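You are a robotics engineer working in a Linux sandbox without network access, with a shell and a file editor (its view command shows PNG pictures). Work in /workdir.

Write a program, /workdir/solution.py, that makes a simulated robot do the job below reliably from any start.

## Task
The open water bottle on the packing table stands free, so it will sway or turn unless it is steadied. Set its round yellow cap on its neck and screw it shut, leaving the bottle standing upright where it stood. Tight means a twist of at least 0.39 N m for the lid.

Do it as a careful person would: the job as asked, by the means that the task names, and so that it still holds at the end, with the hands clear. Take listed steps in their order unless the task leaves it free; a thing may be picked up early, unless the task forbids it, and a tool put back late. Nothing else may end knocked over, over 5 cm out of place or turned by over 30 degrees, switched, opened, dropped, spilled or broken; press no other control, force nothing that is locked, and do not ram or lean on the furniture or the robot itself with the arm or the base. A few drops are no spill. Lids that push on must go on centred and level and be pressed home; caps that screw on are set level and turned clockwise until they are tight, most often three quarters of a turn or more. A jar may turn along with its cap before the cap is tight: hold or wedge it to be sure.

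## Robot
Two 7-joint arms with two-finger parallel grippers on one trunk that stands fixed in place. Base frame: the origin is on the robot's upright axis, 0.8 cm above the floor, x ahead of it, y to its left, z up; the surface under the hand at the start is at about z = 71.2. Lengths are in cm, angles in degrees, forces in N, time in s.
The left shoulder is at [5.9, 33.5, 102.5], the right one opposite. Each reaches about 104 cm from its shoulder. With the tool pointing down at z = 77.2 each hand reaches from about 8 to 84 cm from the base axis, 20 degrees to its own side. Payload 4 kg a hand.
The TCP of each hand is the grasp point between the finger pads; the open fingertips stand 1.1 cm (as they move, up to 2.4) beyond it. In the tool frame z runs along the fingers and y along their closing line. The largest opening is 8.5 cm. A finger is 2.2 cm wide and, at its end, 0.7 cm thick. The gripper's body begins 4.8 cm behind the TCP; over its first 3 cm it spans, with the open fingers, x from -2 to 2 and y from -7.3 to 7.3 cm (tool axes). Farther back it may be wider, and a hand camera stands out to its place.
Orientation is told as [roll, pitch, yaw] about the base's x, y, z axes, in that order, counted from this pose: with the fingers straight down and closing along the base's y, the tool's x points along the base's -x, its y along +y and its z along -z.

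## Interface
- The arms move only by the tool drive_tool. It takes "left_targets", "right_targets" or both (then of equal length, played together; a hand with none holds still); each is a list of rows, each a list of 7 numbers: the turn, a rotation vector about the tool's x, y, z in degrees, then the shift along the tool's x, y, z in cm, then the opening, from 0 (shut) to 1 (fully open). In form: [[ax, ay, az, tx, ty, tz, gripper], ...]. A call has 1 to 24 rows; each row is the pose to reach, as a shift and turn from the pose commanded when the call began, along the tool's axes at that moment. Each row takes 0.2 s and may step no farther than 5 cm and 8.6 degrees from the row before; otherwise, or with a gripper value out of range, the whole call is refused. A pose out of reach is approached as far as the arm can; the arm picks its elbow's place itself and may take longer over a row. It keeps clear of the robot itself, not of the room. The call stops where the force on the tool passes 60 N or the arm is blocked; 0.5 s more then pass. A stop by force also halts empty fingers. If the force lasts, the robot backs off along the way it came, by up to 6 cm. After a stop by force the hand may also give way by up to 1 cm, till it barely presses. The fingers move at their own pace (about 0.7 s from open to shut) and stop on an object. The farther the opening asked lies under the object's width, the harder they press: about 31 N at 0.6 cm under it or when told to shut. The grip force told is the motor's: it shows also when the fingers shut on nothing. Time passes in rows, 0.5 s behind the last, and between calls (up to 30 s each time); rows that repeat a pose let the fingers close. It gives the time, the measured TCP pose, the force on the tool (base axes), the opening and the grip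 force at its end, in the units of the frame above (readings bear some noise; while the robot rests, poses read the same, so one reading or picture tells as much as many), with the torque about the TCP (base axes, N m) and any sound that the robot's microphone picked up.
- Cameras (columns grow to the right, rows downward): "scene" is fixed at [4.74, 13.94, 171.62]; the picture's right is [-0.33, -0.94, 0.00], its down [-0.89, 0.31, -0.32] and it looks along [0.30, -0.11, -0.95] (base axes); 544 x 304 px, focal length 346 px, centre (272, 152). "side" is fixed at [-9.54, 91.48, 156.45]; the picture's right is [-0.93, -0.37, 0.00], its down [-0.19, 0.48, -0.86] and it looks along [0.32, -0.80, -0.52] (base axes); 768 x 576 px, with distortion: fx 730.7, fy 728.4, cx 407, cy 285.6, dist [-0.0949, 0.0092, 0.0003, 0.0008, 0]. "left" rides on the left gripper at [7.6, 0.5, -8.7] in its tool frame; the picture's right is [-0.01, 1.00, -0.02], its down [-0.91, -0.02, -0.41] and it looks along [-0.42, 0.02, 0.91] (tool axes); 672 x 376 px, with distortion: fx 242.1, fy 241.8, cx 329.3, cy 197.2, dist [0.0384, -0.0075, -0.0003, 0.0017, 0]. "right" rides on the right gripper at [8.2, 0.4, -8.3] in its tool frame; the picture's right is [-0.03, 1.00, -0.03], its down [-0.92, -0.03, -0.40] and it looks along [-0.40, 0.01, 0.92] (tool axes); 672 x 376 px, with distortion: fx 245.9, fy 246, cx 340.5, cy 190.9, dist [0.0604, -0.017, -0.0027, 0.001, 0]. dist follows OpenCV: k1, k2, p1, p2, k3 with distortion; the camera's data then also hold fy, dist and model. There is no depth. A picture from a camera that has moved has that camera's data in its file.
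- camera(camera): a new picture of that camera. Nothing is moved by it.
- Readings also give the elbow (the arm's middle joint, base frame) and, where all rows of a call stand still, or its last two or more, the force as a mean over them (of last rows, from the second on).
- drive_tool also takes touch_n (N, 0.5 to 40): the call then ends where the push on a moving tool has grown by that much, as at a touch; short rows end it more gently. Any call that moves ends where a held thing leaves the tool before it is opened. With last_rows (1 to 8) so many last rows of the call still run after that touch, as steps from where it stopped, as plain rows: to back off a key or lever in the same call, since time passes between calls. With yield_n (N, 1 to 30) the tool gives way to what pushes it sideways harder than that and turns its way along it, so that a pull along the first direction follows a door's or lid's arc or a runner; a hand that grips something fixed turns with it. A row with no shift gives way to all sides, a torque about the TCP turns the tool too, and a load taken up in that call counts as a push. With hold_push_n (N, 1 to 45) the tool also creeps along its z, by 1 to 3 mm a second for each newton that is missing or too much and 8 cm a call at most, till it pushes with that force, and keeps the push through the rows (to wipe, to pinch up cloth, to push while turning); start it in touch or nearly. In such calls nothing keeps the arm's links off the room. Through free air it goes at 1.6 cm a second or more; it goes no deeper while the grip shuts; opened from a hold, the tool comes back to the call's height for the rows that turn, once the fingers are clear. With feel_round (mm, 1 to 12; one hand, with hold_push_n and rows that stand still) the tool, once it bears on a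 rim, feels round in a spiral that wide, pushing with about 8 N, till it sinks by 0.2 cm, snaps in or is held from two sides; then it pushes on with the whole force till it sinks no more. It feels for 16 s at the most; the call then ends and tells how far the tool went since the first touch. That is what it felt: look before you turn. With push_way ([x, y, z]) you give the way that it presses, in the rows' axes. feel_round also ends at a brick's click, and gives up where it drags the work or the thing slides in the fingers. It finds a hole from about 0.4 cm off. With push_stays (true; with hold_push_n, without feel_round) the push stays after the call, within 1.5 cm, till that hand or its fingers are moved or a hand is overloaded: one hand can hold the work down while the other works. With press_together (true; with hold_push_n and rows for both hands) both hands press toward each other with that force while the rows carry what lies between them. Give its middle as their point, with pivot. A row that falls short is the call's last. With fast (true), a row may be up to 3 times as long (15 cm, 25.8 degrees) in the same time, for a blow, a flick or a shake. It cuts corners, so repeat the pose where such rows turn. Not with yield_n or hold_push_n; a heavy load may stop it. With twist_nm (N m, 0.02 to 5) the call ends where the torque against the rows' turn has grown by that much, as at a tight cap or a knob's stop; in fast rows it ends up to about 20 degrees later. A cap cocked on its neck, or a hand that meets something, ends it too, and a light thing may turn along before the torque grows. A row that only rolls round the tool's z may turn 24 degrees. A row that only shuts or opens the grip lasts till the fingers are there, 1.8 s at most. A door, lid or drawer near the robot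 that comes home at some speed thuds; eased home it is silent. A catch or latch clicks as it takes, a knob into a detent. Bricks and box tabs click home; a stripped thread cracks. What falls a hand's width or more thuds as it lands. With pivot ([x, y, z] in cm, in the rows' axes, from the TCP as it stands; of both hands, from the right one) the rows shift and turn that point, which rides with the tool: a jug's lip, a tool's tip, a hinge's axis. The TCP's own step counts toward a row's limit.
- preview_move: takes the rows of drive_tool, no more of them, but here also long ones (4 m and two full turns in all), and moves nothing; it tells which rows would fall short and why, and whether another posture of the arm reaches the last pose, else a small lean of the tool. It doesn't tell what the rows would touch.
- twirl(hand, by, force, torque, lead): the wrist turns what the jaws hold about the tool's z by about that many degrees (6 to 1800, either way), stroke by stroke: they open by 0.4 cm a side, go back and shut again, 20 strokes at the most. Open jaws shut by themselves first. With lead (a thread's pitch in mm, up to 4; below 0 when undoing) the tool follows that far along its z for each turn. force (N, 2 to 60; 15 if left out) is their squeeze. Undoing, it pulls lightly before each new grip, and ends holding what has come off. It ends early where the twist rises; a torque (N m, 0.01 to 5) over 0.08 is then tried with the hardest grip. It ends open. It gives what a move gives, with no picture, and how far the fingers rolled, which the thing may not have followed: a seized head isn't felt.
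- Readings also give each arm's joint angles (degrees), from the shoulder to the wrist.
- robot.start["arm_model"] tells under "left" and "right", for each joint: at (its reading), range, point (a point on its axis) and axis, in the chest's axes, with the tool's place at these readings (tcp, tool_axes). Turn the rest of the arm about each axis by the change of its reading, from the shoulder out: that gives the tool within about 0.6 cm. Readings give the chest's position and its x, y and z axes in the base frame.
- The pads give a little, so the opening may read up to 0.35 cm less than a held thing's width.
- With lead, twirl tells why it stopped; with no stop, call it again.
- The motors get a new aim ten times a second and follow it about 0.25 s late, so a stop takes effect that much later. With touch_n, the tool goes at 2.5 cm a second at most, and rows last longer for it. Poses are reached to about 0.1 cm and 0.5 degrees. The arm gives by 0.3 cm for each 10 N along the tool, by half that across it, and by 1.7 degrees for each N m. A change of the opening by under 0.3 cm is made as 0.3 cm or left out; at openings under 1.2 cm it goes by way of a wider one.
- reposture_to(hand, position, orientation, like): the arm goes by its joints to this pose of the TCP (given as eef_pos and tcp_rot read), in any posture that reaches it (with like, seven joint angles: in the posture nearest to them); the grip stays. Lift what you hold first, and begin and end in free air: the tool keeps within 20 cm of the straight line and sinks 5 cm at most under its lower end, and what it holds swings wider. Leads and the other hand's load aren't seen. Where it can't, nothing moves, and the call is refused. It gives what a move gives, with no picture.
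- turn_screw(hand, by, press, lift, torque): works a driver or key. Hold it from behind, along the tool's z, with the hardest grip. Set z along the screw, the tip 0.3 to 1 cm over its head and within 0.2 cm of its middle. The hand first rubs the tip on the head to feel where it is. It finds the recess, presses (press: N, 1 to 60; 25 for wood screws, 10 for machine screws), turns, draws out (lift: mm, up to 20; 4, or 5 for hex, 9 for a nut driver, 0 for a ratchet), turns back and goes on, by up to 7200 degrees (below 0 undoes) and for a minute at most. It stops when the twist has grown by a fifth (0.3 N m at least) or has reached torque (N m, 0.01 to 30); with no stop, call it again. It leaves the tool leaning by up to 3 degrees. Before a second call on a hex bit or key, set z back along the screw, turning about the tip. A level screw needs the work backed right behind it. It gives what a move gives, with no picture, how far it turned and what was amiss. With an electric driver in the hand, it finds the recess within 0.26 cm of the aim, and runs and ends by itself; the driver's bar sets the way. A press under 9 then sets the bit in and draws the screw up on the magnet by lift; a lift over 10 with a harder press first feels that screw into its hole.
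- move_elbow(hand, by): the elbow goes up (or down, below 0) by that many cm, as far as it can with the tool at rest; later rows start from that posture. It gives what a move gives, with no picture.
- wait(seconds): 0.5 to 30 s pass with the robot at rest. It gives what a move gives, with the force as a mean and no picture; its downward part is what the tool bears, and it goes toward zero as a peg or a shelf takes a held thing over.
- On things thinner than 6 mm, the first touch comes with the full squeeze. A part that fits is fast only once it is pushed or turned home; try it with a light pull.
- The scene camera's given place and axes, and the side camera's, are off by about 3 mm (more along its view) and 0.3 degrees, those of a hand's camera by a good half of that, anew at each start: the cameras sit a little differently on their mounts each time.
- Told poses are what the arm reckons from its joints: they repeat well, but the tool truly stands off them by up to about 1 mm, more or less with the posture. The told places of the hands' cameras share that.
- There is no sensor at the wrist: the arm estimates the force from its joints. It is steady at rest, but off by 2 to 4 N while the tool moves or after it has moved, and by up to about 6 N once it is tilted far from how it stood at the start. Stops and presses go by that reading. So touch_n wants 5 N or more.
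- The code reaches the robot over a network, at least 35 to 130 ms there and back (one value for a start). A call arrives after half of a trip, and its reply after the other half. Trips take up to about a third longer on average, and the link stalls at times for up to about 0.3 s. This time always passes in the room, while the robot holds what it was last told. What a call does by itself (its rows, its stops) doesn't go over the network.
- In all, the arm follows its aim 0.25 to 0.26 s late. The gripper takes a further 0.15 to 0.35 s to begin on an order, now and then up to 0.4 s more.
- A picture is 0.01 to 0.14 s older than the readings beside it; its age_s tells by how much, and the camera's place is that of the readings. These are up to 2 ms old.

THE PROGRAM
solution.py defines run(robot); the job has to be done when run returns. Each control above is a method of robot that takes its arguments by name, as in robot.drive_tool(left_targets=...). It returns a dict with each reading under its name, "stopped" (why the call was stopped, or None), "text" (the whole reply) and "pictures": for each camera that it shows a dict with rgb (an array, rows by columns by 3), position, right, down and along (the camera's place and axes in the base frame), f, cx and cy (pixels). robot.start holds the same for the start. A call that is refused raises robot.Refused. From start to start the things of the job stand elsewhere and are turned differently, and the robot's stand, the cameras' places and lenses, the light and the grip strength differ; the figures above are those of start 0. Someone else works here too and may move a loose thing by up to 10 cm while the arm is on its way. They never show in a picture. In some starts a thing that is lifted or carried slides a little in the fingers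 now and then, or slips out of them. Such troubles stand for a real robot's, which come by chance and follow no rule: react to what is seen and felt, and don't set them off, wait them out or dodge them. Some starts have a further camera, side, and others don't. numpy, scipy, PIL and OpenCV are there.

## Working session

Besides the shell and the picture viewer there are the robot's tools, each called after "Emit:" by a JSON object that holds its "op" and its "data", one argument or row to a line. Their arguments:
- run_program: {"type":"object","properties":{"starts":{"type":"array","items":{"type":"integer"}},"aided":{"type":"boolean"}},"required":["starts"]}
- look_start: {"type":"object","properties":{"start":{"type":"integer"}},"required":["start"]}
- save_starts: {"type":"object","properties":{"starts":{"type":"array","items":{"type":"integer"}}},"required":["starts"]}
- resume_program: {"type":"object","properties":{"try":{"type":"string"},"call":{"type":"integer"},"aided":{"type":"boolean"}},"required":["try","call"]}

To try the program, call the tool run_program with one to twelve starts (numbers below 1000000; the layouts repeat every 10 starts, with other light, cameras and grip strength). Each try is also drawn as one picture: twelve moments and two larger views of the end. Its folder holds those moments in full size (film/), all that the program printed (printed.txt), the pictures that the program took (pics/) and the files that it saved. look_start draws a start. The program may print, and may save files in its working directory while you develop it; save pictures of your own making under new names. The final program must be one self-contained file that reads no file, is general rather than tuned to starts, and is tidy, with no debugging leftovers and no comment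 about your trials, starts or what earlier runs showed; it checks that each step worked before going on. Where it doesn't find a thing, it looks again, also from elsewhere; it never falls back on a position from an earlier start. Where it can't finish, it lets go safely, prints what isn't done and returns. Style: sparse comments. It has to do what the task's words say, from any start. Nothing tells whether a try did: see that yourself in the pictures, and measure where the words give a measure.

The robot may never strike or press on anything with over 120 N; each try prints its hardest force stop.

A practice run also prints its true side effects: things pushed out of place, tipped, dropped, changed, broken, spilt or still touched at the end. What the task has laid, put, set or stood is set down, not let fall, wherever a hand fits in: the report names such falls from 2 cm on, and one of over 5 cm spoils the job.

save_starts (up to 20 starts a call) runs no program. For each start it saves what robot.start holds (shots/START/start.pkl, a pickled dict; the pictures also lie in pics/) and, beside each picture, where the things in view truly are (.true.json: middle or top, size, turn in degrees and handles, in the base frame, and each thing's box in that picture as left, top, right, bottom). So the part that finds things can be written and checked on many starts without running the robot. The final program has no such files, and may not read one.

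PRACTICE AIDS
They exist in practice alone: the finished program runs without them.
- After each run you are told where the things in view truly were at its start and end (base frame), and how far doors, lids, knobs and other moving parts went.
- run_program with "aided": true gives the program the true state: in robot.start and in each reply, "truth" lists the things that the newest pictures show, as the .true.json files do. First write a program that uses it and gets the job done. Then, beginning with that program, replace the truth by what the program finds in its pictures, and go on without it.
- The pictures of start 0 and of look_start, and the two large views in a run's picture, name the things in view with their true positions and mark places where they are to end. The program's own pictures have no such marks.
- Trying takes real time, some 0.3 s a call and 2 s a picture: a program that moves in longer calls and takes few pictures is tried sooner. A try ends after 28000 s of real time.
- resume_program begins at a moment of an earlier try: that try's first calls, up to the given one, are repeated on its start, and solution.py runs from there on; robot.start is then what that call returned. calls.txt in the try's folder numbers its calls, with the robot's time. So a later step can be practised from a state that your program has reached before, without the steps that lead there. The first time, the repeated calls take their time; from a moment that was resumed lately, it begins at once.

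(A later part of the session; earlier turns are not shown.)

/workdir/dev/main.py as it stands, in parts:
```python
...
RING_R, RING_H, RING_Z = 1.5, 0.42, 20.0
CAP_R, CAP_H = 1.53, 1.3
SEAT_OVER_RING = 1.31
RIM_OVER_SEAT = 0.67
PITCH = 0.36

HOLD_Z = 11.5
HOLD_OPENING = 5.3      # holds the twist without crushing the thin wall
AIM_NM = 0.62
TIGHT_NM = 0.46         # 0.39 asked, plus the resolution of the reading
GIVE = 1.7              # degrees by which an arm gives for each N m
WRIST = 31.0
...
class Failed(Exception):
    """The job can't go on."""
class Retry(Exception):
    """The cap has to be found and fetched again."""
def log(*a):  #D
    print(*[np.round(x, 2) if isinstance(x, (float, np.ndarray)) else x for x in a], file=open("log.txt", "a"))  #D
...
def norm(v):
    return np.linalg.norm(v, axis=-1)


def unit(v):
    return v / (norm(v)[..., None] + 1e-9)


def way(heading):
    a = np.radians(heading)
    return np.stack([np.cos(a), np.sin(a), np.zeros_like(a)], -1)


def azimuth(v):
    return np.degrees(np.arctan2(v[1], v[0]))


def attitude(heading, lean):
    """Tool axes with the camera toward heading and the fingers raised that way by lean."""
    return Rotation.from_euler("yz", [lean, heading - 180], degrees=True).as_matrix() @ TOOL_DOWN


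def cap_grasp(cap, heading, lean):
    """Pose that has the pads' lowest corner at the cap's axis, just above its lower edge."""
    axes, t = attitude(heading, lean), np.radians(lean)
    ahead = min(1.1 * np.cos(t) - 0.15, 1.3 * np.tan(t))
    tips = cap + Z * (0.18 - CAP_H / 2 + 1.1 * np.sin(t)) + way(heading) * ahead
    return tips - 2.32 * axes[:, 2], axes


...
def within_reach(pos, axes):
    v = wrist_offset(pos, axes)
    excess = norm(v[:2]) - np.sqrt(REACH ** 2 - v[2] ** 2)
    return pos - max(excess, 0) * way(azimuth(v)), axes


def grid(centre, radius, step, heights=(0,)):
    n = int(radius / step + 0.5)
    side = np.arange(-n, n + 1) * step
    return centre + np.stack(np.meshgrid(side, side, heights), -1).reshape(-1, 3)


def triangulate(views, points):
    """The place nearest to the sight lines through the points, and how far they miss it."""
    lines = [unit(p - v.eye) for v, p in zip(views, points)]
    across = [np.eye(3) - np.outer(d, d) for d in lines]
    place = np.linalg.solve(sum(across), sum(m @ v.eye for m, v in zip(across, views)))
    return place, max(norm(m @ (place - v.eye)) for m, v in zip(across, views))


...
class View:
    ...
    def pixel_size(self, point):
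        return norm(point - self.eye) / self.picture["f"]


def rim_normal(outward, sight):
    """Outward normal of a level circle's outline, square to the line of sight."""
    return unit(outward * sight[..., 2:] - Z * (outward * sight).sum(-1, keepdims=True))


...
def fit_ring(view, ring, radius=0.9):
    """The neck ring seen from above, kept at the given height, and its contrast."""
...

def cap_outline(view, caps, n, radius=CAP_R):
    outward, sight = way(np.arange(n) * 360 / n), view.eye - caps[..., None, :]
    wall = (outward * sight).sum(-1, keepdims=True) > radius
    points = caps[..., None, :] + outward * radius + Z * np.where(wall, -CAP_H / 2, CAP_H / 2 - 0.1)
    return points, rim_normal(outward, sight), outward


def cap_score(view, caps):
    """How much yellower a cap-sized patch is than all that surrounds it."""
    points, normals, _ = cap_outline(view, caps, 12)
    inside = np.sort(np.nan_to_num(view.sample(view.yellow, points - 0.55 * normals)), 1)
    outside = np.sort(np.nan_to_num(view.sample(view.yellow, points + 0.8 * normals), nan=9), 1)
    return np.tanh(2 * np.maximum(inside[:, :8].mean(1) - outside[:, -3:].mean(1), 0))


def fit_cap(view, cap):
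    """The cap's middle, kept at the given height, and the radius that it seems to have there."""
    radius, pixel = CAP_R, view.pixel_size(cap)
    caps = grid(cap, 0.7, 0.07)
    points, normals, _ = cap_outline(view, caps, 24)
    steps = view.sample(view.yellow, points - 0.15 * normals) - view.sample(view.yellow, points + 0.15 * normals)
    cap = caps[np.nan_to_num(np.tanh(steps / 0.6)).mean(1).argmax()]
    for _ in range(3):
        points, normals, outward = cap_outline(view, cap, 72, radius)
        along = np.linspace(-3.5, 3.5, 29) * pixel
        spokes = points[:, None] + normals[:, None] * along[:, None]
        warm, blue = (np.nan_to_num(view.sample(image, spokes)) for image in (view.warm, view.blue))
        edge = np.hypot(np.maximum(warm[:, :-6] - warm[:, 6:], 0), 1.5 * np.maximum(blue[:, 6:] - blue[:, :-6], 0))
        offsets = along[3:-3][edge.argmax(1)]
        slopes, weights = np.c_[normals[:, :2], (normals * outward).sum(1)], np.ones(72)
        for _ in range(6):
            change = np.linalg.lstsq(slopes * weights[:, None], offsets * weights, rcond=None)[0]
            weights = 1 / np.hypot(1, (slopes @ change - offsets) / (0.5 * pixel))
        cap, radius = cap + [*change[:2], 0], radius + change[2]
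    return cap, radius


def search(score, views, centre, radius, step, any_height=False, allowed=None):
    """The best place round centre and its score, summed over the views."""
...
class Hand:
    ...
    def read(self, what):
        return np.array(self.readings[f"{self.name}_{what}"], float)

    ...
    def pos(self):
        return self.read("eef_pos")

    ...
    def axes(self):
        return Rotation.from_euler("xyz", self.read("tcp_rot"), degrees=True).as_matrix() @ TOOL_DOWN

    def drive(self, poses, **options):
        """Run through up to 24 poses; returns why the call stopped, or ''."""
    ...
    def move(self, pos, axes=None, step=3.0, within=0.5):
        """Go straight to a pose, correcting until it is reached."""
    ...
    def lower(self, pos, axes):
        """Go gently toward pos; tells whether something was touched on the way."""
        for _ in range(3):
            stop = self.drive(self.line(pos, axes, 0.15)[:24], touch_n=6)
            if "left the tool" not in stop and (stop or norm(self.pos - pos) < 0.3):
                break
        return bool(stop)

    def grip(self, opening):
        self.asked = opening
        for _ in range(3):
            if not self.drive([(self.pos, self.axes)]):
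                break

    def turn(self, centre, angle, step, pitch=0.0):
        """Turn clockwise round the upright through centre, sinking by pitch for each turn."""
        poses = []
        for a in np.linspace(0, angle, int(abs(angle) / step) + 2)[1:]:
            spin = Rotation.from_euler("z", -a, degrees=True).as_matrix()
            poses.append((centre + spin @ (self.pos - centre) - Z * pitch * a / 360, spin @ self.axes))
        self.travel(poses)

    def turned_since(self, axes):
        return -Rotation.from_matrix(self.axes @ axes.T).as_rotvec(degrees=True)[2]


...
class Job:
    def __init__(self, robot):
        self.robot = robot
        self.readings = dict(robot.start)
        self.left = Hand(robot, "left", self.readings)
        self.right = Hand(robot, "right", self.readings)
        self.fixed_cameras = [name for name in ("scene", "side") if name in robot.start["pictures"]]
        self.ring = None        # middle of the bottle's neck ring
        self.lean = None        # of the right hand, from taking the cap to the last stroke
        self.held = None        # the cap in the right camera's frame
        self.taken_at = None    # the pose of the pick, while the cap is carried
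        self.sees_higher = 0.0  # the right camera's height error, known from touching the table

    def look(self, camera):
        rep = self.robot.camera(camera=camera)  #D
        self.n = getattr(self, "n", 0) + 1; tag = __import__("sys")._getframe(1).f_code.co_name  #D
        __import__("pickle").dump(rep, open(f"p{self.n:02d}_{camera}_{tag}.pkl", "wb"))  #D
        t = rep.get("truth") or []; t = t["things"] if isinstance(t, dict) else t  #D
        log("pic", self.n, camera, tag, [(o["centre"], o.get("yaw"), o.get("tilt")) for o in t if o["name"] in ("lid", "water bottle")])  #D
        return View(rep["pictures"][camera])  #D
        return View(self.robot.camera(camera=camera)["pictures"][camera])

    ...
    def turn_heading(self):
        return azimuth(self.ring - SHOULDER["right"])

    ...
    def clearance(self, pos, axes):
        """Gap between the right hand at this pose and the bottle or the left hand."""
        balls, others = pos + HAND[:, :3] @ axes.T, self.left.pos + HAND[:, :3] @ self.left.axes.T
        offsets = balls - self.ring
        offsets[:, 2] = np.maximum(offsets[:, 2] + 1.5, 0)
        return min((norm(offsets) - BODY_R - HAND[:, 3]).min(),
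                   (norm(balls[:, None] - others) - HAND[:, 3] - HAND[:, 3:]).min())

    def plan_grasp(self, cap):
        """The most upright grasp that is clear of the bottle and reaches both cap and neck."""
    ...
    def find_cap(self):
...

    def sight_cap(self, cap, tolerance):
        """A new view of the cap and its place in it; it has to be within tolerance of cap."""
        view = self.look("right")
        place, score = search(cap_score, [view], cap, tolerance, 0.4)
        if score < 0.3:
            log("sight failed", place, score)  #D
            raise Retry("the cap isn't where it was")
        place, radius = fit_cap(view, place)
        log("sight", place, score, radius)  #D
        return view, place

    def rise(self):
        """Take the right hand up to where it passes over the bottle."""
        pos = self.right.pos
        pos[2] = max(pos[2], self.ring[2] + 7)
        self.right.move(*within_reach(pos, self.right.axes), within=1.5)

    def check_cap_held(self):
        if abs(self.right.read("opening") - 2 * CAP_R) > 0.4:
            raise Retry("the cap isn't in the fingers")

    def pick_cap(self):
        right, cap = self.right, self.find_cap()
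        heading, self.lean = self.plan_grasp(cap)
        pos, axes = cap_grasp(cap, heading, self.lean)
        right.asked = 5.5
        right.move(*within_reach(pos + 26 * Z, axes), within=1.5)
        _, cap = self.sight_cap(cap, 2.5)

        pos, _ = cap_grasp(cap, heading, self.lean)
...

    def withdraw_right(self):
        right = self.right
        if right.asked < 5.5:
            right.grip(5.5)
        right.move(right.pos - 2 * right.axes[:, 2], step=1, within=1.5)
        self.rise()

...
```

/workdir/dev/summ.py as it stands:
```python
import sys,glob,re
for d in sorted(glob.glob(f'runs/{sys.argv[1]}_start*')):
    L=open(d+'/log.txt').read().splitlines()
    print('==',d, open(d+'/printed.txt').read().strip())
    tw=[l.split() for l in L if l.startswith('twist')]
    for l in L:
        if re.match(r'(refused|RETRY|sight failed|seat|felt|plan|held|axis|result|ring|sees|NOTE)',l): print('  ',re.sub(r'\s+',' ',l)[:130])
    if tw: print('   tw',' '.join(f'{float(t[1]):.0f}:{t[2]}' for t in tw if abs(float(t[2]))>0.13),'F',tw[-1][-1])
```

```bash
cd /workdir; cat > dev/e7.py <<'E'

def run(robot):
    job = Job(robot); r, l = job.right, job.left; r.asked = 0; l.asked = 5.3
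    lean = np.degrees(np.arccos(-r.axes[2, 2])); p, _ = cap_grasp(np.zeros(3), azimuth(r.axes[:, 0]), lean)
    cap = r.pos - p; f0 = r.axes; l0 = l.axes; cmd = 0
    def show(tag, pic=True):
        s = ''
        if pic:
            t = robot.camera(camera='right')['truth']; t = {o['name']: o for o in (t['things'] if isinstance(t, dict) else t)}
            s = (t['lid']['yaw'], t['water bottle']['yaw'], t['water bottle']['centre'], t['water bottle']['tilt'])
        print(tag, 'T', r.read('torque')[2], l.read('torque')[2], 'lag %.2f left %.2f' % ((cmd - r.turned_since(f0)) / 1.7, l.turned_since(l0) / 1.7), 'z', r.pos[2], r.read('ft_force'), l.read('ft_force'), l.read('opening'), l.read('finger_force'), s)
    show('start')
    r.drive([(r.pos - k * 0.15 * Z, r.axes) for k in (1, 2, 3)]); show('press')
    for i, a in enumerate([10] + [3] * 8):
        r.turn(cap, a, 4, PITCH); cmd += a
        show(240 + cmd, i % 2 == 0)
    r.grip(5); show('open', False); l.grip(8.5); show('free')
E
cat dev/main.py dev/e7.py > solution.py
```

```text
(no output)
```

Emit:
{"op": "resume_program", "data": {
  "try": "032_start47",
  "call": 96,
  "aided": true
}}

```text
start 47: the program ran to its end; ended at 137 s after 20 calls; force stops 0; side effects: none; picture: runs/033_start47/film.png
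truly, at the start (base frame, cm): water bottle middle [72.1, 8.0, 83.0], turned -121.0 degrees
truly, at the end (base frame, cm): water bottle middle [72.0, 8.2, 83.0], turned -132.0 degrees; lid middle [72.0, 8.2, 93.4], turned -178.0 degrees; spare zip bag middle [88.5, 5.0, 72.5]; spare zip bag middle [88.8, 5.8, 72.7]; spare zip bag middle [88.6, 5.2, 72.7]; spare zip bag middle [88.7, 5.9, 72.5]; spare zip bag middle [89.0, 5.6, 72.6]; spare zip bag middle [89.1, 5.5, 72.4]; storage box rear latch middle [91.9, 16.4, 86.4], turned to 92.0 degrees (shut 0.0, open 120.0); sponge middle [81.5, 31.1, 74.0]; cotton swab middle [99.7, 18.0, 75.4], turned 107.0 degrees; cotton swab middle [98.6, 20.0, 74.0], turned 116.0 degrees; cotton swab middle [100.3, 18.3, 75.6], turned 150.0 degrees; cotton swab middle [99.7, 19.5, 74.9], turned 83.0 degrees; cotton swab middle [95.3, 27.5, 75.2], turned 111.0 degrees; cotton swab middle [94.5, 28.1, 74.4], turned 109.0 degrees
truly, parts that move: storage box rear latch turns from 0 (shut) to 120 (open) degrees: 92 at the start, 92 to 92 on the way, 92 at the end
start T 0.16 0.17 lag 0.00 left -0.00 z 95.65 [-1.3 -2.  -0.6] [-0.6  1.3  2.8] 5.8 17.5 (-147.0, -121.0, [72.1, 7.8, 83.0], 0)
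press T 0.16 0.19 lag -0.00 left -0.00 z 95.64 [-2.2 -2.6  4.5] [-0.4  1.6  2.8] 5.8 17.5 (-147.0, -121.0, [72.1, 7.8, 83.0], 0)
250 T 0.44 -0.37 lag 0.27 left 0.24 z 95.64 [-1.1 -3.3  4.5] [2.2 2.2 2.3] 5.8 17.3 (-156.0, -121.0, [72.1, 7.8, 83.0], 0)
253 T 0.49 -0.5 lag 0.29 left 0.29 z 95.61 [-2.4 -5.2  5.6] [2.7 2.6 2.3] 5.85 17.7 
256 T 0.59 -0.34 lag 0.38 left 0.29 z 95.61 [-1.7 -3.8  5.2] [1.2 2.  2.3] 5.85 17.1 (-162.0, -121.0, [72.1, 7.8, 83.0], 0)
259 T 0.61 -0.42 lag 0.42 left 0.41 z 95.61 [-1.2 -3.5  3.1] [1.  2.8 2.2] 5.85 17.6 
262 T 0.75 -0.44 lag 0.57 left 0.47 z 95.61 [-2.8 -3.7  5.1] [1.5 2.1 2.9] 5.85 17.7 (-167.0, -121.0, [72.1, 7.9, 83.0], 0)
265 T 0.66 -0.7 lag 0.52 left 0.35 z 95.61 [-2.4 -3.5  4.7] [3.2 2.7 2.7] 5.85 17.6 
268 T 0.73 -0.73 lag 0.50 left 0.35 z 95.62 [-4.5 -4.9  6.7] [3.6 3.  2.6] 5.8 19.8 (-173.0, -126.0, [72.1, 8.0, 83.0], 0)
271 T 0.55 -0.63 lag 0.44 left 0.12 z 95.63 [-2.9 -2.9  5.4] [4.1 2.1 2.1] 5.75 19.3 
274 T 0.57 -0.6 lag 0.24 left 0.12 z 95.64 [-1.9 -2.7  5.7] [4.2 1.4 1.5] 5.75 17.9 (-179.0, -132.0, [72.0, 8.0, 83.1], 1)
open T 0.17 -0.06 lag 0.18 left -0.00 z 95.6 [-0.7 -1.2  1.1] [ 1.8 -0.3  3.8] 5.72 17.1 
free T 0.17 -0.07 lag 0.18 left -0.06 z 95.6 [-0.7 -1.2  1.1] [ 0.5 -1.1  2.4] 8.53 0.1 (-178.0, -132.0, [72.0, 8.2, 83.0], 0)
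```

Emit:
{"op": "resume_program", "data": {
  "try": "032_start41",
  "call": 91,
  "aided": true
}}

```text
start 41: the program ran to its end; ended at 131 s after 20 calls; force stops 0; side effects: none; picture: runs/034_start41/film.png
truly, at the start (base frame, cm): water bottle middle [34.2, 18.3, 83.5], turned -6.0 degrees; storage box rear latch middle [64.7, 5.3, 86.8], turned to 92.0 degrees (shut 0.0, open 120.0); sponge middle [58.1, 18.4, 74.5]; lid middle [44.7, -19.5, 73.5], turned 47.0 degrees
truly, at the end (base frame, cm): water bottle middle [34.3, 18.6, 83.5], turned -12.0 degrees; lid middle [34.3, 18.6, 93.9], turned 145.0 degrees; sponge middle [58.1, 18.4, 74.5]; storage box rear latch middle [64.7, 5.3, 86.8], turned to 92.0 degrees (shut 0.0, open 120.0); cotton swab middle [69.0, 16.5, 74.9], turned 101.0 degrees; spare zip bag middle [60.0, -4.7, 73.2]; spare zip bag middle [59.9, -4.6, 72.9]; spare zip bag middle [59.7, -5.4, 73.0]; spare zip bag middle [59.8, -5.2, 73.1]; spare zip bag middle [60.2, -4.9, 73.1]; cotton swab middle [69.7, 15.8, 75.7], turned 103.0 degrees; spare zip bag middle [60.3, -5.0, 72.9]; cotton swab middle [71.4, 15.5, 77.8], turned 111.0 degrees; cotton swab middle [71.2, 16.1, 75.2], turned 104.0 degrees; cotton swab middle [71.6, 14.3, 77.0], turned -79.0 degrees; cotton swab middle [71.2, 16.2, 74.5], turned -104.0 degrees
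truly, parts that move: storage box rear latch turns from 0 (shut) to 120 (open) degrees: 92 at the start, 92 to 92 on the way, 92 at the end
start T 0.17 0.5 lag 0.00 left -0.00 z 95.7 [-1.2 -0.5 -0.6] [-1.5 -0.2  0.9] 5.6 15.9 (175.0, -4.0, [34.5, 18.3, 83.5], 0)
press T 0.2 0.52 lag 0.06 left -0.00 z 95.7 [-3.  -3.   5.9] [-0.6  1.6  0.6] 5.6 15.9 (175.0, -4.0, [34.5, 18.3, 83.5], 0)
250 T 0.31 0.38 lag 0.35 left 0.18 z 95.69 [-1.6 -0.9  4.4] [-0.8  1.3  0.2] 5.6 16.0 (166.0, -5.0, [34.5, 18.3, 83.5], 0)
253 T 0.48 0.3 lag 0.35 left 0.24 z 95.68 [-2.8 -1.3  5.3] [-0.8  1.9  0.3] 5.6 16.5 
256 T 0.55 0.22 lag 0.47 left 0.29 z 95.68 [-3.  -2.4  4.7] [-0.8  2.3  0.4] 5.6 16.5 (160.0, -5.0, [34.5, 18.3, 83.5], 0)
259 T 0.59 0.14 lag 0.53 left 0.35 z 95.68 [-3.9 -1.7  5. ] [-0.4  1.8  0.8] 5.63 16.3 
262 T 0.61 0.13 lag 0.53 left 0.47 z 95.68 [-3.3 -1.3  4.5] [-1.   2.6  0.2] 5.63 16.0 (154.0, -5.0, [34.5, 18.3, 83.5], 0)
265 T 0.53 0.2 lag 0.65 left 0.41 z 95.66 [-2.4 -0.8  5.3] [-0.1  0.7  0.6] 5.63 16.4 
268 T 0.66 0.11 lag 0.59 left 0.47 z 95.65 [-1.8 -0.5  5.3] [ 0.9 -0.5  0.8] 5.63 17.0 (149.0, -9.0, [34.5, 18.4, 83.5], 0)
271 T 0.67 0.11 lag 0.59 left 0.47 z 95.66 [-2.1  0.3  5.1] [ 1.1 -0.2  0.9] 5.63 16.9 
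274 T 0.59 0.16 lag 0.71 left 0.41 z 95.67 [-3.2  2.6  4.6] [ 1.4 -1.   1.4] 5.63 16.6 (144.0, -13.0, [34.5, 18.6, 83.5], 1)
open T 0.08 0.49 lag 0.71 left -0.00 z 95.67 [-0.4  1.6 -0.7] [-2.7  0.2  0.5] 5.63 16.4 
free T 0.08 0.51 lag 0.71 left -0.00 z 95.66 [-0.4  1.5 -0.8] [-2.9  0.7  0.6] 8.51 0.2 (145.0, -12.0, [34.3, 18.6, 83.5], 0)
```

```bash
cd /workdir; python - <<'E'
s=open('dev/e7.py').read()
s=s.replace("""    r.drive([(r.pos - k * 0.15 * Z, r.axes) for k in (1, 2, 3)]); show('press')""","""    print(r.drive([(r.pos, r.axes)] * 6, hold_push_n=20, push_way=(-r.axes[2]).tolist(), push_stays=True)); show('press')
    r.travel = lambda poses: print(r.drive(poses, hold_push_n=20, push_way=(-r.axes[2]).tolist(), push_stays=True), end='')""")
open('dev/e7.py','w').write(s)
E
cat dev/main.py dev/e7.py > solution.py
```

```text
(no output)
```

Emit:
{"op": "resume_program", "data": {
  "try": "032_start47",
  "call": 96,
  "aided": true
}}

```text
start 47: the program ran to its end; ended at 138 s after 20 calls; force stops 0; side effects: none; picture: runs/035_start47/film.png
truly, at the start (base frame, cm): water bottle middle [72.1, 8.0, 83.0], turned -121.0 degrees
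truly, at the end (base frame, cm): water bottle middle [72.1, 7.9, 83.0], turned -122.0 degrees; lid middle [72.1, 7.9, 93.4], turned -168.0 degrees; spare zip bag middle [88.5, 5.0, 72.5]; spare zip bag middle [88.8, 5.8, 72.7]; spare zip bag middle [88.6, 5.2, 72.7]; spare zip bag middle [88.7, 5.9, 72.5]; spare zip bag middle [89.0, 5.6, 72.6]; spare zip bag middle [89.1, 5.5, 72.4]; storage box rear latch middle [91.9, 16.4, 86.4], turned to 92.0 degrees (shut 0.0, open 120.0); sponge middle [81.5, 31.1, 74.0]; cotton swab middle [99.7, 18.0, 75.4], turned 107.0 degrees; cotton swab middle [98.6, 20.0, 74.0], turned 116.0 degrees; cotton swab middle [100.3, 18.3, 75.6], turned 150.0 degrees; cotton swab middle [99.7, 19.5, 74.9], turned 83.0 degrees; cotton swab middle [95.3, 27.5, 75.2], turned 111.0 degrees; cotton swab middle [94.5, 28.1, 74.4], turned 109.0 degrees
truly, parts that move: storage box rear latch turns from 0 (shut) to 120 (open) degrees: 92 at the start, 92 to 92 on the way, 92 at the end
start T 0.16 0.17 lag 0.00 left -0.00 z 95.65 [-1.3 -2.  -0.6] [-0.6  1.3  2.8] 5.8 17.5 (-147.0, -121.0, [72.1, 7.8, 83.0], 0)

press T 0.16 0.13 lag 0.02 left 0.00 z 95.65 [-5.3 -5.1 18.8] [1.6 1.6 1.8] 5.85 18.1 (-147.0, -121.0, [72.2, 7.9, 83.1], 1)
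250 T 0.48 -0.06 lag 0.08 left 0.12 z 95.61 [-5.1 -7.1 20.7] [2.3 1.8 1.6] 5.85 17.4 (-156.0, -121.0, [72.2, 7.9, 83.1], 1)
253 T 0.55 -0.11 lag 0.15 left 0.18 z 95.61 [-4.9 -7.2 20.3] [2.3 1.9 1.6] 5.85 17.6 
256 T 0.57 -0.66 lag 0.27 left 0.29 z 95.62 [-4.4 -5.6 18.4] [4.8 2.5 1.9] 5.85 17.3 (-162.0, -121.0, [72.2, 7.9, 83.1], 0)
259 T 0.65 -0.59 lag 0.33 left 0.35 z 95.6 [-6.5 -6.5 21.2] [5.4 0.6 2.1] 5.85 18.1 
262 T 0.66 -0.79 lag 0.45 left 0.41 z 95.6 [-5.8 -6.4 20.9] [7.7 0.3 1.5] 5.8 20.4 (-167.0, -122.0, [72.2, 7.9, 83.1], 0)
265 T 0.64 -0.6 lag 0.47 left 0.47 z 95.58 [-6.4 -6.4 20.8] [5.8 1.  3.5] 5.8 19.2 
268 T 0.53 -0.7 lag 0.33 left 0.41 z 95.57 [-6.1 -5.8 20.8] [5.3 2.9 3.2] 5.8 20.5 (-167.0, -122.0, [72.1, 7.9, 83.1], 0)
271 T 0.66 -0.67 lag 0.41 left 0.47 z 95.54 [-6.  -5.7 21.4] [2.3 3.9 2.7] 5.8 20.4 
274 T 0.67 -0.52 lag 0.41 left 0.53 z 95.53 [-4.4 -5.  19.8] [1.8 3.  1.6] 5.8 20.0 (-170.0, -123.0, [72.1, 7.9, 83.0], 0)
open T -0.06 -0.33 lag -0.19 left 0.06 z 93.55 [-1.2 -0.8  0.3] [0.  1.1 2.2] 5.8 19.7 
free T -0.06 -0.29 lag -0.19 left 0.06 z 93.44 [-0.6 -0.9  0.3] [0.8 0.6 2.3] 8.53 0.1 (-168.0, -122.0, [72.1, 7.9, 83.0], 0)
```

Emit:
{"op": "resume_program", "data": {
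  "try": "032_start41",
  "call": 91,
  "aided": true
}}

```text
start 41: the program ran to its end; ended at 131 s after 20 calls; force stops 0; side effects: none; picture: runs/036_start41/film.png
truly, at the start (base frame, cm): water bottle middle [34.2, 18.3, 83.5], turned -6.0 degrees; storage box rear latch middle [64.7, 5.3, 86.8], turned to 92.0 degrees (shut 0.0, open 120.0); sponge middle [58.1, 18.4, 74.5]; lid middle [44.7, -19.5, 73.5], turned 47.0 degrees
truly, at the end (base frame, cm): water bottle middle [34.4, 18.4, 83.5], turned -8.0 degrees; lid middle [34.4, 18.4, 93.9], turned 150.0 degrees; sponge middle [58.1, 18.4, 74.5]; storage box rear latch middle [64.7, 5.3, 86.8], turned to 92.0 degrees (shut 0.0, open 120.0); cotton swab middle [69.0, 16.5, 74.9], turned 101.0 degrees; spare zip bag middle [60.0, -4.7, 73.2]; spare zip bag middle [59.9, -4.6, 72.9]; spare zip bag middle [59.7, -5.4, 73.0]; spare zip bag middle [59.8, -5.2, 73.1]; spare zip bag middle [60.2, -4.9, 73.1]; cotton swab middle [69.7, 15.8, 75.7], turned 103.0 degrees; spare zip bag middle [60.3, -5.0, 72.9]; cotton swab middle [71.4, 15.5, 77.8], turned 111.0 degrees; cotton swab middle [71.2, 16.1, 75.2], turned 104.0 degrees; cotton swab middle [71.6, 14.3, 77.0], turned -79.0 degrees; cotton swab middle [71.2, 16.2, 74.5], turned -104.0 degrees
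truly, parts that move: storage box rear latch turns from 0 (shut) to 120 (open) degrees: 92 at the start, 92 to 92 on the way, 92 at the end
start T 0.17 0.5 lag 0.00 left -0.00 z 95.7 [-1.2 -0.5 -0.6] [-1.5 -0.2  0.9] 5.6 15.9 (175.0, -4.0, [34.5, 18.3, 83.5], 0)

press T 0.23 0.49 lag 0.06 left -0.00 z 95.73 [-4.  -4.6 20.1] [-0.6  1.9  1. ] 5.6 15.9 (175.0, -4.0, [34.5, 18.3, 83.5], 0)
250 T 0.22 0.42 lag 0.18 left 0.12 z 95.72 [-3.2 -5.2 20.1] [-0.1  2.5  0.9] 5.63 16.0 (166.0, -5.0, [34.5, 18.3, 83.5], 1)
253 T 0.38 0.41 lag 0.29 left 0.18 z 95.71 [-3.3 -4.4 19.4] [-0.5  3.6  0.7] 5.63 16.5 
256 T 0.47 0.26 lag 0.29 left 0.23 z 95.71 [-3.6 -4.4 20.8] [-0.7  5.   1.6] 5.63 16.3 (160.0, -5.0, [34.5, 18.4, 83.5], 1)
259 T 0.5 0.35 lag 0.35 left 0.29 z 95.72 [-3.2 -4.1 18.8] [-1.7  4.   0.7] 5.63 16.8 
262 T 0.51 0.24 lag 0.53 left 0.29 z 95.7 [-2.4 -3.5 20.8] [-0.9  3.8  1.3] 5.63 16.6 (155.0, -5.0, [34.5, 18.4, 83.5], 1)
265 T 0.66 0.24 lag 0.59 left 0.35 z 95.69 [-2.6 -2.7 18.5] [-0.8  3.8  1.9] 5.63 16.7 
268 T 0.65 0.2 lag 0.53 left 0.35 z 95.68 [-3.  -2.4 20.9] [-0.5  3.1  1.4] 5.63 16.9 (151.0, -6.0, [34.5, 18.4, 83.5], 1)
271 T 0.58 0.22 lag 0.59 left 0.41 z 95.65 [-3.7 -2.2 20.3] [-0.7  3.1  1.2] 5.63 16.2 
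274 T 0.6 0.18 lag 0.59 left 0.41 z 95.64 [-3.4 -1.  18.1] [-0.3  2.1  0.9] 5.63 16.9 (149.0, -8.0, [34.5, 18.4, 83.5], 0)
open T 0.08 0.72 lag 0.00 left -0.00 z 94.14 [-0.1 -0.2 -0.4] [-4.6  0.8  1.2] 5.6 16.4 
free T 0.08 0.69 lag 0.00 left -0.00 z 94.16 [-0.1 -0.2 -0.5] [-4.4  1.3  1.1] 8.48 0.1 (150.0, -8.0, [34.4, 18.4, 83.5], 0)
```

```bash
cd /workdir; ls runs/010_*; for d in $(ls -d runs/0[01]* runs/02[0-5]*); do if grep -qi -E 'force|open' $d/printed.txt; then echo "== $d $(wc -l < $d/printed.txt) $(ls $d | tr '\n' ' ' | cut -c1-80)"; fi; done | head -50
```

```text
== runs/003_start3 117 calls.txt film film.png p01_right_far.pkl p02_left_high.pkl p03_left_mid.pkl p04
== runs/004_start3 53 calls.txt film film.png p01_left_turned.pkl p02_left_turned.pkl p03_left_turned.
== runs/011_start0 67 calls.txt film film.png p01_left_survey.pkl p02_right_survey.pkl p03_left_high.p
== runs/011_start12 72 calls.txt film film.png p01_left_survey.pkl p02_right_survey.pkl p03_left_high.p
== runs/011_start5 72 calls.txt film film.png p01_left_survey.pkl p02_right_survey.pkl p03_left_high.p
== runs/011_start9 79 calls.txt film film.png p01_left_survey.pkl p02_right_survey.pkl p03_left_high.p
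== runs/020_start12 10 calls.txt film film.png pics printed.txt solution.py ls: cannot access 'runs/010_*': No such file or directory
grep: runs/002_start9/printed.txt: No such file or directory
```

```bash
cd /workdir; for d in $(ls -d runs/01[2-9]* runs/02[0-5]*); do echo "== $d"; awk '/^def run/{f=1} f' $d/solution.py | tail -n +2 | tail -8 | cut -c1-150; head -12 $d/printed.txt | cut -c1-130; done 2>/dev/null | head -190
```

```text
== runs/012_start12
== runs/013_start12
== runs/014_start12
== runs/015_start12
    b = Bot(robot)
    b.show=lambda *a: None
    for w in (5.54,5.23,4.92):
        rep=b.go('left', w=w); print(w, rep['time'], b.last['left_opening'], b.last['left_finger_force'])
    rep=robot.wait(seconds=2); print(rep['left_finger_force'])
5.54 50.1 5.77 12.1
5.23 51.5 5.49 16.4
4.92 53.2 5.21 13.2
15.8
== runs/016_start12
    b = Bot(robot)
    b.show=lambda *a: None
    for w in (5.54,5.23):
        rep=b.go('left', w=w); print(w, rep['time'], b.last['left_opening'], b.last['left_finger_force'])
    rep=robot.wait(seconds=2); print(rep['left_finger_force'])
5.54 50.1 5.77 12.1
5.23 51.5 5.49 16.4
16.5
== runs/017_start3
    def tw(): return round(Rot.from_matrix(b.pose('left')[1]@L0.T).as_rotvec(degrees=True)[2],2)
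    for k in range(3):
        p,R,w=b.cmd['right']
        rep=b.rows('right',[(p-Z*.001*a, Rot.from_euler('z',-a,degrees=True).as_matrix()@R,0) for a in np.arange(1,25 if k==0 else 10)*3.5],twist_nm=.
        print('turned',Rot.from_matrix(b.pose('right')[1]@R.T).as_rotvec(degrees=True)[2].round(1), tw(), rep['left_torque'][2], rep['right_torque'][2
        b.pic('left','turned')
    b.go('right', w=4.5, tag='open'); print(tw())
    b.go('left', w=8.5)
stopped in row 1 (left hand): the held thing left the tool; the commanded pose is now the measured one
5.92 11.2
turned -83.7 -0.3 -0.69 0.2 5.7 5.81
   pic 1 left turned [('lid', [53.8, 15.3, 92.1], -169.0, 0), ('water bottle', [53.8, 15.3, 81.7], 155.0, 0)]
turned -30.9 -0.7 -0.71 0.07 10.4 5.81
   pic 2 left turned [('lid', [53.8, 15.3, 92.1], 160.0, 0), ('water bottle', [53.8, 15.3, 81.7], 127.0, 0)]
turned -30.9 -0.5 -0.88 0.17 11.5 5.85
   pic 3 left turned [('lid', [53.8, 15.3, 92.1], 129.0, 0), ('water bottle', [53.8, 15.3, 81.7], 100.0, 0)]
0.1
== runs/018_start12
    b = Bot(robot)
    b.show=lambda *a: None
    b.go('left', w=8.5); p,R,_=b.cmd['left']
    b.go('left', p+Z*DZ+R[:,2]*DD)
    for w in WS:
        rep=b.go('left', w=w); print(w, b.last['left_opening'], b.last['left_finger_force'])
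5.85 5.96 5.0
5.54 5.77 11.4
5.23 5.52 13.9
4.92 5.21 15.8
4.6 4.93 19.1
4.2 4.59 28.4
== runs/019_start12
    b = Bot(robot)
    b.show=lambda *a: None
    b.go('left', w=8.5); p,R,_=b.cmd['left']
    b.go('left', p+Z*DZ+R[:,2]*DD)
    for w in WS:
        rep=b.go('left', w=w); print(w, b.last['left_opening'], b.last['left_finger_force'])
5.85 5.96 5.0
5.54 5.77 11.1
5.23 5.29 31.8
4.92 5.21 15.6
4.6 4.87 19.9
4.2 4.65 24.8
== runs/020_start12
    b.show=lambda *a: None
    p,R,_=b.cmd['left']
    print(robot.preview_move(left_targets=[[0,0,0,0,0,0.1,.7]]))
    for i,w in enumerate(WS):
        rep=b.go('left', p+R[:,2]*.06*((i+1)%2), w=w); print(w, (rep['time'], rep['left_opening'], rep['left_finger_force']),end=' ')
        for k in range(16):
            rep=robot.camera(camera='scene'); print(f"{rep['time']}:{rep['left_opening']}/{rep['left_finger_force']}",end=' ')
        print()
{'stopped': None, 'text': 'every row is in reach', 'every row is in reach': '', 'pictures': {}}
5.54 (50.3, 5.71, 14.2) Traceback (most recent call last):
  File "<frozen runpy>", line 203, in _run_module_as_main
  File "<frozen runpy>", line 88, in _run_code
  File "solution.py", line 54, in run
    rep=robot.camera(camera='scene'); print(f"{rep['time']}:{rep['left_opening']}/{rep['left_finger_force']}",end=' ')
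                                               ~~~^^^^^^^^
KeyError: 'time'
== runs/021_start3
        rep=b.rows('right',[(p-Z*.001*a, Rot.from_euler('z',-a,degrees=True).as_matrix()@R,0) for a in np.arange(1,15 if k==0 else 4)*3.5])
        print('turned',Rot.from_matrix(b.pose('right')[1]@b.cmd['right'][1].T).as_rotvec(degrees=True)[2].round(1), tw(), rep['left_torque'][2], rep['
        b.pic('left','turned')
    b.go('right', b.pose('right')[0]+Z*.1)
    b.go('right', w=4.5, tag='open'); print(tw())
    b.go('left', w=5.23)
    print([(r['left_opening'],r['left_finger_force']) for r in [robot.wait(seconds=.5) for i in range(8)]])
    b.go('left', w=8.5)
   STOP stopped in row 1 (left hand): the held thing left the tool; the commanded pose is now the 
5.62 8.1
   STOP stopped in row 1 (left hand): the held thing left the tool; the commanded pose is now the 
[53.83, 15.29, 94.11] [0.5, -1.6, 0.1]
turned -0.1 -0.0 -0.56 0.06 2.6 5.62 [53.83, 15.31, 94.06] [0.4, -0.1, 0.6]
   pic 1 left turned [('lid', [53.9, 15.3, 92.1], -135.0, 0), ('water bottle', [53.9, 15.3, 81.7], -178.0, 0)]
turned 0.3 -0.1 -0.65 0.11 2.7 5.62 [53.86, 15.31, 94.06] [0.1, -0.2, 0.6]
   pic 2 left turned [('lid', [53.9, 15.2, 92.1], -145.0, 0), ('water bottle', [53.9, 15.2, 81.7], 174.0, 0)]
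turned 0.3 -0.3 -0.71 0.03 4.2 5.7 [53.87, 15.31, 94.05] [1.2, -0.2, 1.0]
   pic 3 left turned [('lid', [53.9, 15.3, 92.1], -155.0, 0), ('water bottle', [53.9, 15.3, 81.7], 167.0, 0)]
turned 0.3 -0.3 -0.7 0.11 5.4 5.74 [53.88, 15.31, 94.05] [1.4, -1.1, 0.3]
   pic 4 left turned [('lid', [53.9, 15.2, 92.1], -166.0, 0), ('water bottle', [53.9, 15.2, 81.7], 157.0, 0)]
== runs/022_start3
    for w0,w in ((7,5.8),(7,5.3),(5.8,5.3)):
        print(w0,w)
        for n in range(1,7):
            b.go('left',p,R,w=7)
            if w0<7: b.go('left',p,R,w=w0)
            t0=b.last['time']
            rep=b.rows('left',[(p+R[:,2]*.06*((i+1)%2),R,w) for i in range(n)])
            print('  ',n,[f"{r['time']-t0:.1f}:{r['left_opening']}/{r['left_finger_force']}" for r in [rep,robot.wait(seconds=.5),robot.wait(seconds=.
7 5.8
   STOP stopped in row 1 (left hand): the held thing left the tool; the commanded pose is now the 
   1 ['2.0:5.99/4.3', '3.1:6.22/0.1', '4.1:5.88/0.8']
   2 ['1.3:5.85/2.4', '2.4:5.85/2.1', '3.5:5.85/2.3']
   STOP stopped in row 3 (left hand): the held thing left the tool; the commanded pose is now the 
   3 ['1.8:5.88/0.1', '2.8:5.88/1.8', '3.9:5.88/1.9']
   4 ['1.8:5.88/2.5', '2.8:5.88/3.0', '3.9:5.88/2.7']
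   STOP stopped in row 5 (left hand): the held thing left the tool; the commanded pose is now the 
   5 ['1.9:5.88/1.0', '3.0:5.88/1.6', '4.0:5.92/2.0']
   STOP stopped in row 4 (left hand): the held thing left the tool; the commanded pose is now the 
   6 ['1.4:5.88/2.2', '2.4:5.85/2.2', '3.5:5.85/2.0']
7 5.3
== runs/023_start3
    b = Bot(robot)
    b.show=lambda *a: None
    b.cmd['right'][2]=0
    for w in (5.9,5.58):
        b.go('left', w=w); print(b.last['time'],b.last['left_opening'], b.last['left_finger_force'], b.last['left_ft_force'], b.last['right_ft_force']
    print([(r['time'],r['left_opening'],r['left_finger_force']) for r in [robot.wait(seconds=.5) for i in range(3)]])
   STOP stopped in row 1 (left hand): the held thing left the tool; the commanded pose is now the 
64.1 6.03 0.1 [4.5, 3.1, -0.9] [0.3, -1.7, 0.5]
65.3 5.62 8.1 [4.0, 3.5, -0.6] [0.5, -2.2, 0.5]
[(66.3, 5.77, 0.0), (67.4, 5.44, 23.0), (68.4, 5.7, 2.5)]
== runs/024_start12
    b = Bot(robot)
    b.show=lambda *a: None
    for w in WS:
        b.go('left',w=7); t0=b.last['time']
        rep=b.go('left',w=w)
        print(w,[f"{r['time']-t0:.1f}:{r['left_opening']}/{r['left_finger_force']}" for r in [rep,robot.wait(seconds=.5),robot.wait(seconds=.5)]])
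5.4 ['2.0:5.68/14.7', '3.0:5.68/14.5', '4.1:5.68/13.9']
5.35 ['1.9:5.6/16.6', '3.0:5.6/16.5', '4.0:5.6/16.3']
5.3 ['1.8:5.57/16.8', '2.9:5.57/17.1', '4.0:5.57/17.0']
5.25 ['1.8:5.57/17.5', '2.8:5.57/17.0', '3.9:5.57/17.8']
5.2 ['2.3:5.43/15.0', '3.4:5.43/14.4', '4.4:5.43/15.1']
   STOP stopped in row 1 (left hand): the held thing left the tool; the commanded pose is now the 
5.4 ['2.2:5.52/3.3', '3.2:5.49/4.0', '4.3:5.49/3.6']
   STOP stopped in row 1 (left hand): the held thing left the tool; the commanded pose is now the 
5.35 ['2.0:5.49/0.4', '3.1:5.21/27.6', '4.1:5.4/4.1']
5.3 ['1.1:5.4/3.2', '2.2:5.4/2.8', '3.3:5.4/3.4']
5.25 ['1.6:5.29/6.3', '2.6:5.32/6.4', '3.7:5.32/6.3']
5.2 ['1.2:5.32/5.1', '2.2:5.32/5.8', '3.3:5.32/5.5']
== runs/025_start3
    for k in range(5):
        p,R,w=b.cmd['right']
        rep=b.rows('right',[(p-Z*.001*a, Rot.from_euler('z',-a,degrees=True).as_matrix()@R,0) for a in np.arange(1,15 if k==0 else 4)*3.5])
        print('turned',Rot.from_matrix(b.pose('right')[1]@b.cmd['right'][1].T).as_rotvec(degrees=True)[2].round(1), tw(), rep['left_torque'][2], rep['
        b.pic('left','turned')
    b.go('right', b.pose('right')[0]+Z*.1)
    b.go('right', w=4.5, tag='open'); print(tw())
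    b.go('left', w=8.5)
[53.73, 15.39, 94.12] [-1.3, -2.2, 8.7]
turned 0.3 -0.0 -0.54 -0.01 0.9 6.25 [53.74, 15.37, 94.06] [1.4, -1.2, 9.8]
   pic 1 left turned [('lid', [53.8, 15.3, 92.1], -134.0, 0), ('water bottle', [53.8, 15.3, 81.7], -177.0, 0)]
turned 0.2 0.1 -0.51 0.0 0.4 6.25 [53.79, 15.28, 94.06] [-0.2, -1.9, 9.2]
   pic 2 left turned [('lid', [53.8, 15.2, 92.1], -145.0, 0), ('water bottle', [53.8, 15.2, 81.7], 173.0, 0)]
turned 0.2 -0.2 -0.68 0.0 1.3 6.29 [53.76, 15.5, 94.05] [-1.8, -0.9, 9.7]
   pic 3 left turned [('lid', [53.8, 15.5, 92.1], -155.0, 0), ('water bottle', [53.8, 15.5, 81.7], 164.0, 0)]
turned 0.4 -0.0 -0.59 0.06 1.3 6.25 [53.74, 15.47, 94.04] [-1.6, -0.1, 9.6]
   pic 4 left turned [('lid', [53.8, 15.4, 92.1], -165.0, 0), ('water bottle', [53.7, 15.4, 81.7], 155.0, 0)]
turned 0.1 -0.0 -0.61 -0.07 0.2 6.25 [53.81, 15.45, 94.05] [0.9, -0.7, 8.9]
   pic 5 left turned [('lid', [53.8, 15.4, 92.1], -176.0, 0), ('water bottle', [53.9, 15.4, 81.7], 144.0, 0)]
0.0
```

```bash
cd /workdir; cat > dev/ed.py <<'E'
s=open('dev/main.py').read()
def rep(a,b):
    global s
    assert s.count(a)==1,(s.count(a),a)
    s=s.replace(a,b)
def between(a,b,new):
    global s
    i=s.index(a); j=s.index(b,i)
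    s=s[:i]+new+s[j:]
def done():
    open('dev/main.py','w').write(s); open('solution.py','w').write(s); compile(s,'m','exec')
E
python - <<'E'
import sys; sys.path.insert(0,'dev')
from ed import *
rep('''AIM_NM = 0.62
TIGHT_NM = 0.46         # 0.39 asked, plus the resolution of the reading
''','''TIGHT_NM, AIM_NM = 0.39, 0.56
''')
between('def cap_outline','def cap_score','''def cap_outline(view, caps, outward, radius=CAP_R):
    sight = view.eye - caps[..., None, :]
    wall = (outward * sight).sum(-1, keepdims=True) > radius
    points = caps[..., None, :] + outward * radius + Z * np.where(wall, -CAP_H / 2, CAP_H / 2 - 0.1)
    return points, rim_normal(outward, sight)


''')
rep('''    points, normals, _ = cap_outline(view, caps, 12)
''','''    points, normals = cap_outline(view, caps, way(np.arange(0.0, 360, 30)))
''')
rep('''def fit_cap(view, cap):
    """The cap's middle, kept at the given height, and the radius that it seems to have there."""
    radius, pixel = CAP_R, view.pixel_size(cap)
    caps = grid(cap, 0.7, 0.07)
    points, normals, _ = cap_outline(view, caps, 24)
''','''def fit_cap(view, cap, arc=355):
    """The cap's middle, kept at the given height, from that arc of its outline round the far side."""
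    radius, pixel = CAP_R, view.pixel_size(cap)
    outward = way(azimuth(cap - view.eye) + np.linspace(-arc / 2, arc / 2, 72))
    caps = grid(cap, 0.7, 0.07)
    points, normals = cap_outline(view, caps, outward[1::3])
''')
rep('''        points, normals, outward = cap_outline(view, cap, 72, radius)
''','''        points, normals = cap_outline(view, cap, outward, radius)
''')
rep('''    return cap, radius

''','''    log("  radius", radius)  #D
    return cap

''')
between('        self.held = None ','\n    def look(self','''        self.sides = None       # sideways offsets of the two views that locate cap and neck
        self.in_hand = None     # the held cap in the tool's frame
        self.in_view = None     # the same, as one close picture shows it
        self.taken_at = None    # the pose of the pick, while the cap is carried
''')
between('    def sight_cap(self','    def rise(self','''    def sight_cap(self, cap, tolerance, arc=355):
        """A new view of the cap and its place in it; it has to be within tolerance of cap."""
        view = self.look("right")
        place, score = search(cap_score, [view], cap, tolerance, 0.4)
        if score > 0.3:
            place = fit_cap(view, place, arc)
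        log("sight", place, score, norm(place - cap))  #D
        if not (score > 0.3 and norm(place - cap) < tolerance):
            raise Retry("the cap isn't where it was")
        return view, place

    def viewpoints(self, target, heading, sides):
        """Cap and neck are seen from the same offsets, so the camera's errors cancel between them."""
        spots = [target + 4 * Z - 5 * way(heading) + side * way(heading - 90) for side in sides]
        return [within_reach(*cap_grasp(spot, heading, self.lean)) for spot in spots]

''')
between('    def pick_cap(self','    def withdraw_right','''    def locate_cap(self):
        """Ends with the right hand just over the cap; returns its place and the hand's heading."""
        right, cap = self.right, self.find_cap()
        heading, self.lean = self.plan_grasp(cap)
        right.asked = 5.5
        right.move(*within_reach(*cap_grasp(cap + 26 * Z, heading, self.lean)), within=1.5)
        _, cap = self.sight_cap(cap, 2.5)

        def room(sides):
            return min(2, *[self.clearance(*pose) for pose in self.viewpoints(cap, heading, sides)])

        self.sides = max([(5, -5), (9, 0), (-9, 0), (11, 3), (-11, -3)], key=room)
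        log("NOTE sides", self.sides, room(self.sides))  #D
        sightings = []
        for pose in self.viewpoints(cap, heading, self.sides):
            right.move(*pose)
            sightings.append(self.sight_cap(cap, 1.5))
        cap, miss = triangulate(*zip(*sightings))
        log("cap", cap, miss)  #D
        if miss > 0.2:
            raise Retry("the cap was moved")
        right.move(*cap_grasp(cap + 3 * Z, heading, self.lean))
        self.sight_cap(cap, 0.6)
        return cap, heading

    def pick_cap(self):
        right = self.right
        cap, heading = self.locate_cap()
        pos, axes = cap_grasp(cap, heading, self.lean)
        right.move(pos + Z, axes, within=0.15)
        if not right.lower(pos - 1.5 * Z, axes) or right.pos[2] > pos[2] + 0.35:
            raise Retry("the fingers didn't meet the table beside the cap")
        height_error = right.pos[2] + GRASP_OVER_TOUCH - pos[2]
        pos[2] += height_error
        log("sees_higher", -height_error, "left", self.ring[2] - (cap[2] + height_error - CAP_H / 2 + RING_Z))  #D
        self.ring[2] = cap[2] + height_error - CAP_H / 2 + RING_Z
        right.move(pos, axes, within=0.12)
        _, before = self.sight_cap(cap, 0.6)
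        right.grip(0)
        self.check_cap_held()
        _, after = self.sight_cap(before, 1.2)
        self.taken_at = pos, axes
        self.in_hand = (cap + height_error * Z + after - before - right.pos) @ right.axes
        self.in_view = (after - right.pos) @ right.axes
        log("NOTE in_hand", self.in_hand, self.in_view)  #D
        right.move(pos + 2 * Z, axes, step=1)
        self.rise()
        self.check_cap_held()

    # Closing the bottle

    def locate_neck(self, heading):
        """The ring's place as the right camera sees it, or None."""
        views, ring = [], self.ring
        for pose in self.viewpoints(ring, heading, self.sides):
            self.right.move(*pose)
            self.check_cap_held()
            views.append(self.look("right"))
        for radius in (1.5, 0.3):
            places, contrasts = zip(*[fit_ring(view, ring, radius) for view in views])
            ring, miss = triangulate(views, places)
        log("ring", ring, miss, np.array(contrasts), ring - self.ring)  #D
        if miss > 0.2 or min(contrasts) < 0.12 or norm(ring - self.ring) > 2:
            return None
        return np.array([*ring[:2], self.ring[2]])

    def slide(self):
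        """How far the cap has moved in the fingers, across the line of sight."""
        was = self.right.pos + self.right.axes @ self.in_view
        view, cap = self.sight_cap(was, 1.5)
        sight = unit(was - view.eye)
        log("held", cap - was)  #D
        return cap - was - sight * (sight @ (cap - was))

    def seat_cap(self):
        """Set the cap on the neck; returns its place there."""
        right = self.right
        for share in (1, 0.7, 0.4):
            heading = self.turn_heading() - share * self.swing(self.lean)
            axes, ring = attitude(heading, self.lean), self.locate_neck(heading)
            if ring is None:
                continue
            seat = ring + SEAT_OVER_RING * Z
            pos = seat - axes @ self.in_hand - self.slide()
            right.move(pos + 2 * Z, axes)
            right.move(pos + (RIM_OVER_SEAT + 0.5) * Z, axes, within=0.08)
            self.check_cap_held()
            touched = right.lower(pos - 0.9 * Z, axes)
            log("seat", right.pos - pos, touched)  #D
            if touched and right.pos[2] - pos[2] > RIM_OVER_SEAT / 2:
                right.drive([(right.pos, right.axes)] * 2, hold_push_n=8, feel_round=5)
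                log("felt", right.pos - pos, self.readings["stopped"])  #D
            self.check_cap_held()
            if touched and right.pos[2] - pos[2] < RIM_OVER_SEAT / 2:
                self.taken_at = None
                return seat
            right.move(right.pos + 2 * Z, axes, step=0.5)
        raise Failed("the cap doesn't go onto the neck")

    def find_axis(self, seat):
        """Let the cap settle and see it from two headings, which cancels the camera's own offset."""
        right = self.right
        right.grip(4.8)
        _, first = self.sight_cap(seat, 1.5, arc=220)
        angle = azimuth(right.axes[:, 0]) - self.turn_heading() - self.swing(self.lean)
        right.turn(first, angle, 7)
        _, second = self.sight_cap(first, 1.5, arc=220)
        spin = np.exp(-1j * np.radians(angle))
        axis = (complex(*second[:2]) - spin * complex(*first[:2])) / (1 - spin)
        axis = np.array([axis.real, axis.imag, seat[2]])
        log("axis", axis, "first-seat", first - seat, "bias", (first - axis) @ attitude(azimuth(right.axes[:, 0]) + angle, 0), "swing", self.swing(self.lean))  #D
        return axis if norm(axis - second) < 0.9 else second

    def strokes(self, cap):
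        """Turn the cap step by step, gripping anew as needed; yields the angle so far and the twist.

        The twist is read from the left arm's give, which is steadier than the estimated torque."""
        right, swing = self.right, self.swing(self.lean)
        total, twists = 0.0, [0.0, 0.0]
        while True:
            sunk = PITCH * min(total, 270) / 360
            right.move(*cap_grasp(cap - sunk * Z, self.turn_heading() + swing, self.lean), within=0.12)
            slack, rest = self.left.axes, 2 * swing
            right.grip(0)
            while rest > 0:
                self.check_cap_held()
                step = min(rest, 3 if max(twists[-2:]) > 0.15 else 10)
                right.turn(cap, step, 4, PITCH)
                rest, total = rest - step, total + step
                twists.append(self.left.turned_since(slack) / GIVE)
                log("twist", total, twists[-1], right.read("torque")[2], self.left.read("torque")[2], right.read("ft_force"), self.left.read("opening"), self.left.read("finger_force"))  #D
                yield total, np.median(twists[-3:])
            right.grip(4.5)
            right.turn(cap, -2 * swing, 7)

    def screw_cap(self, cap):
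        """Turn until the twist is well over what is asked, or grows no more because a grip slips."""
        peak, peak_at = 0.0, 0.0
        for total, twist in self.strokes(cap):
            if twist > peak + 0.03 or peak < 0.2:
                peak, peak_at = twist, total
            slip_allowed = 5 if peak > TIGHT_NM + 0.06 else 18
            if peak > AIM_NM or total - peak_at > slip_allowed or total > 720:
                break
        log("NOTE tight", total, peak)  #D
        if peak < TIGHT_NM:
            raise Failed(f"the twist only reached {peak:.2f} N m")

''')
rep('''HOLD_Z = 11.5
''','''GRASP_OVER_TOUCH = 0.48
HOLD_Z = 11.5
''')
done()
E
sed -i 's/(refused|/(  radius_x|refused|/' dev/summ.py
```

```text
(no output)
```

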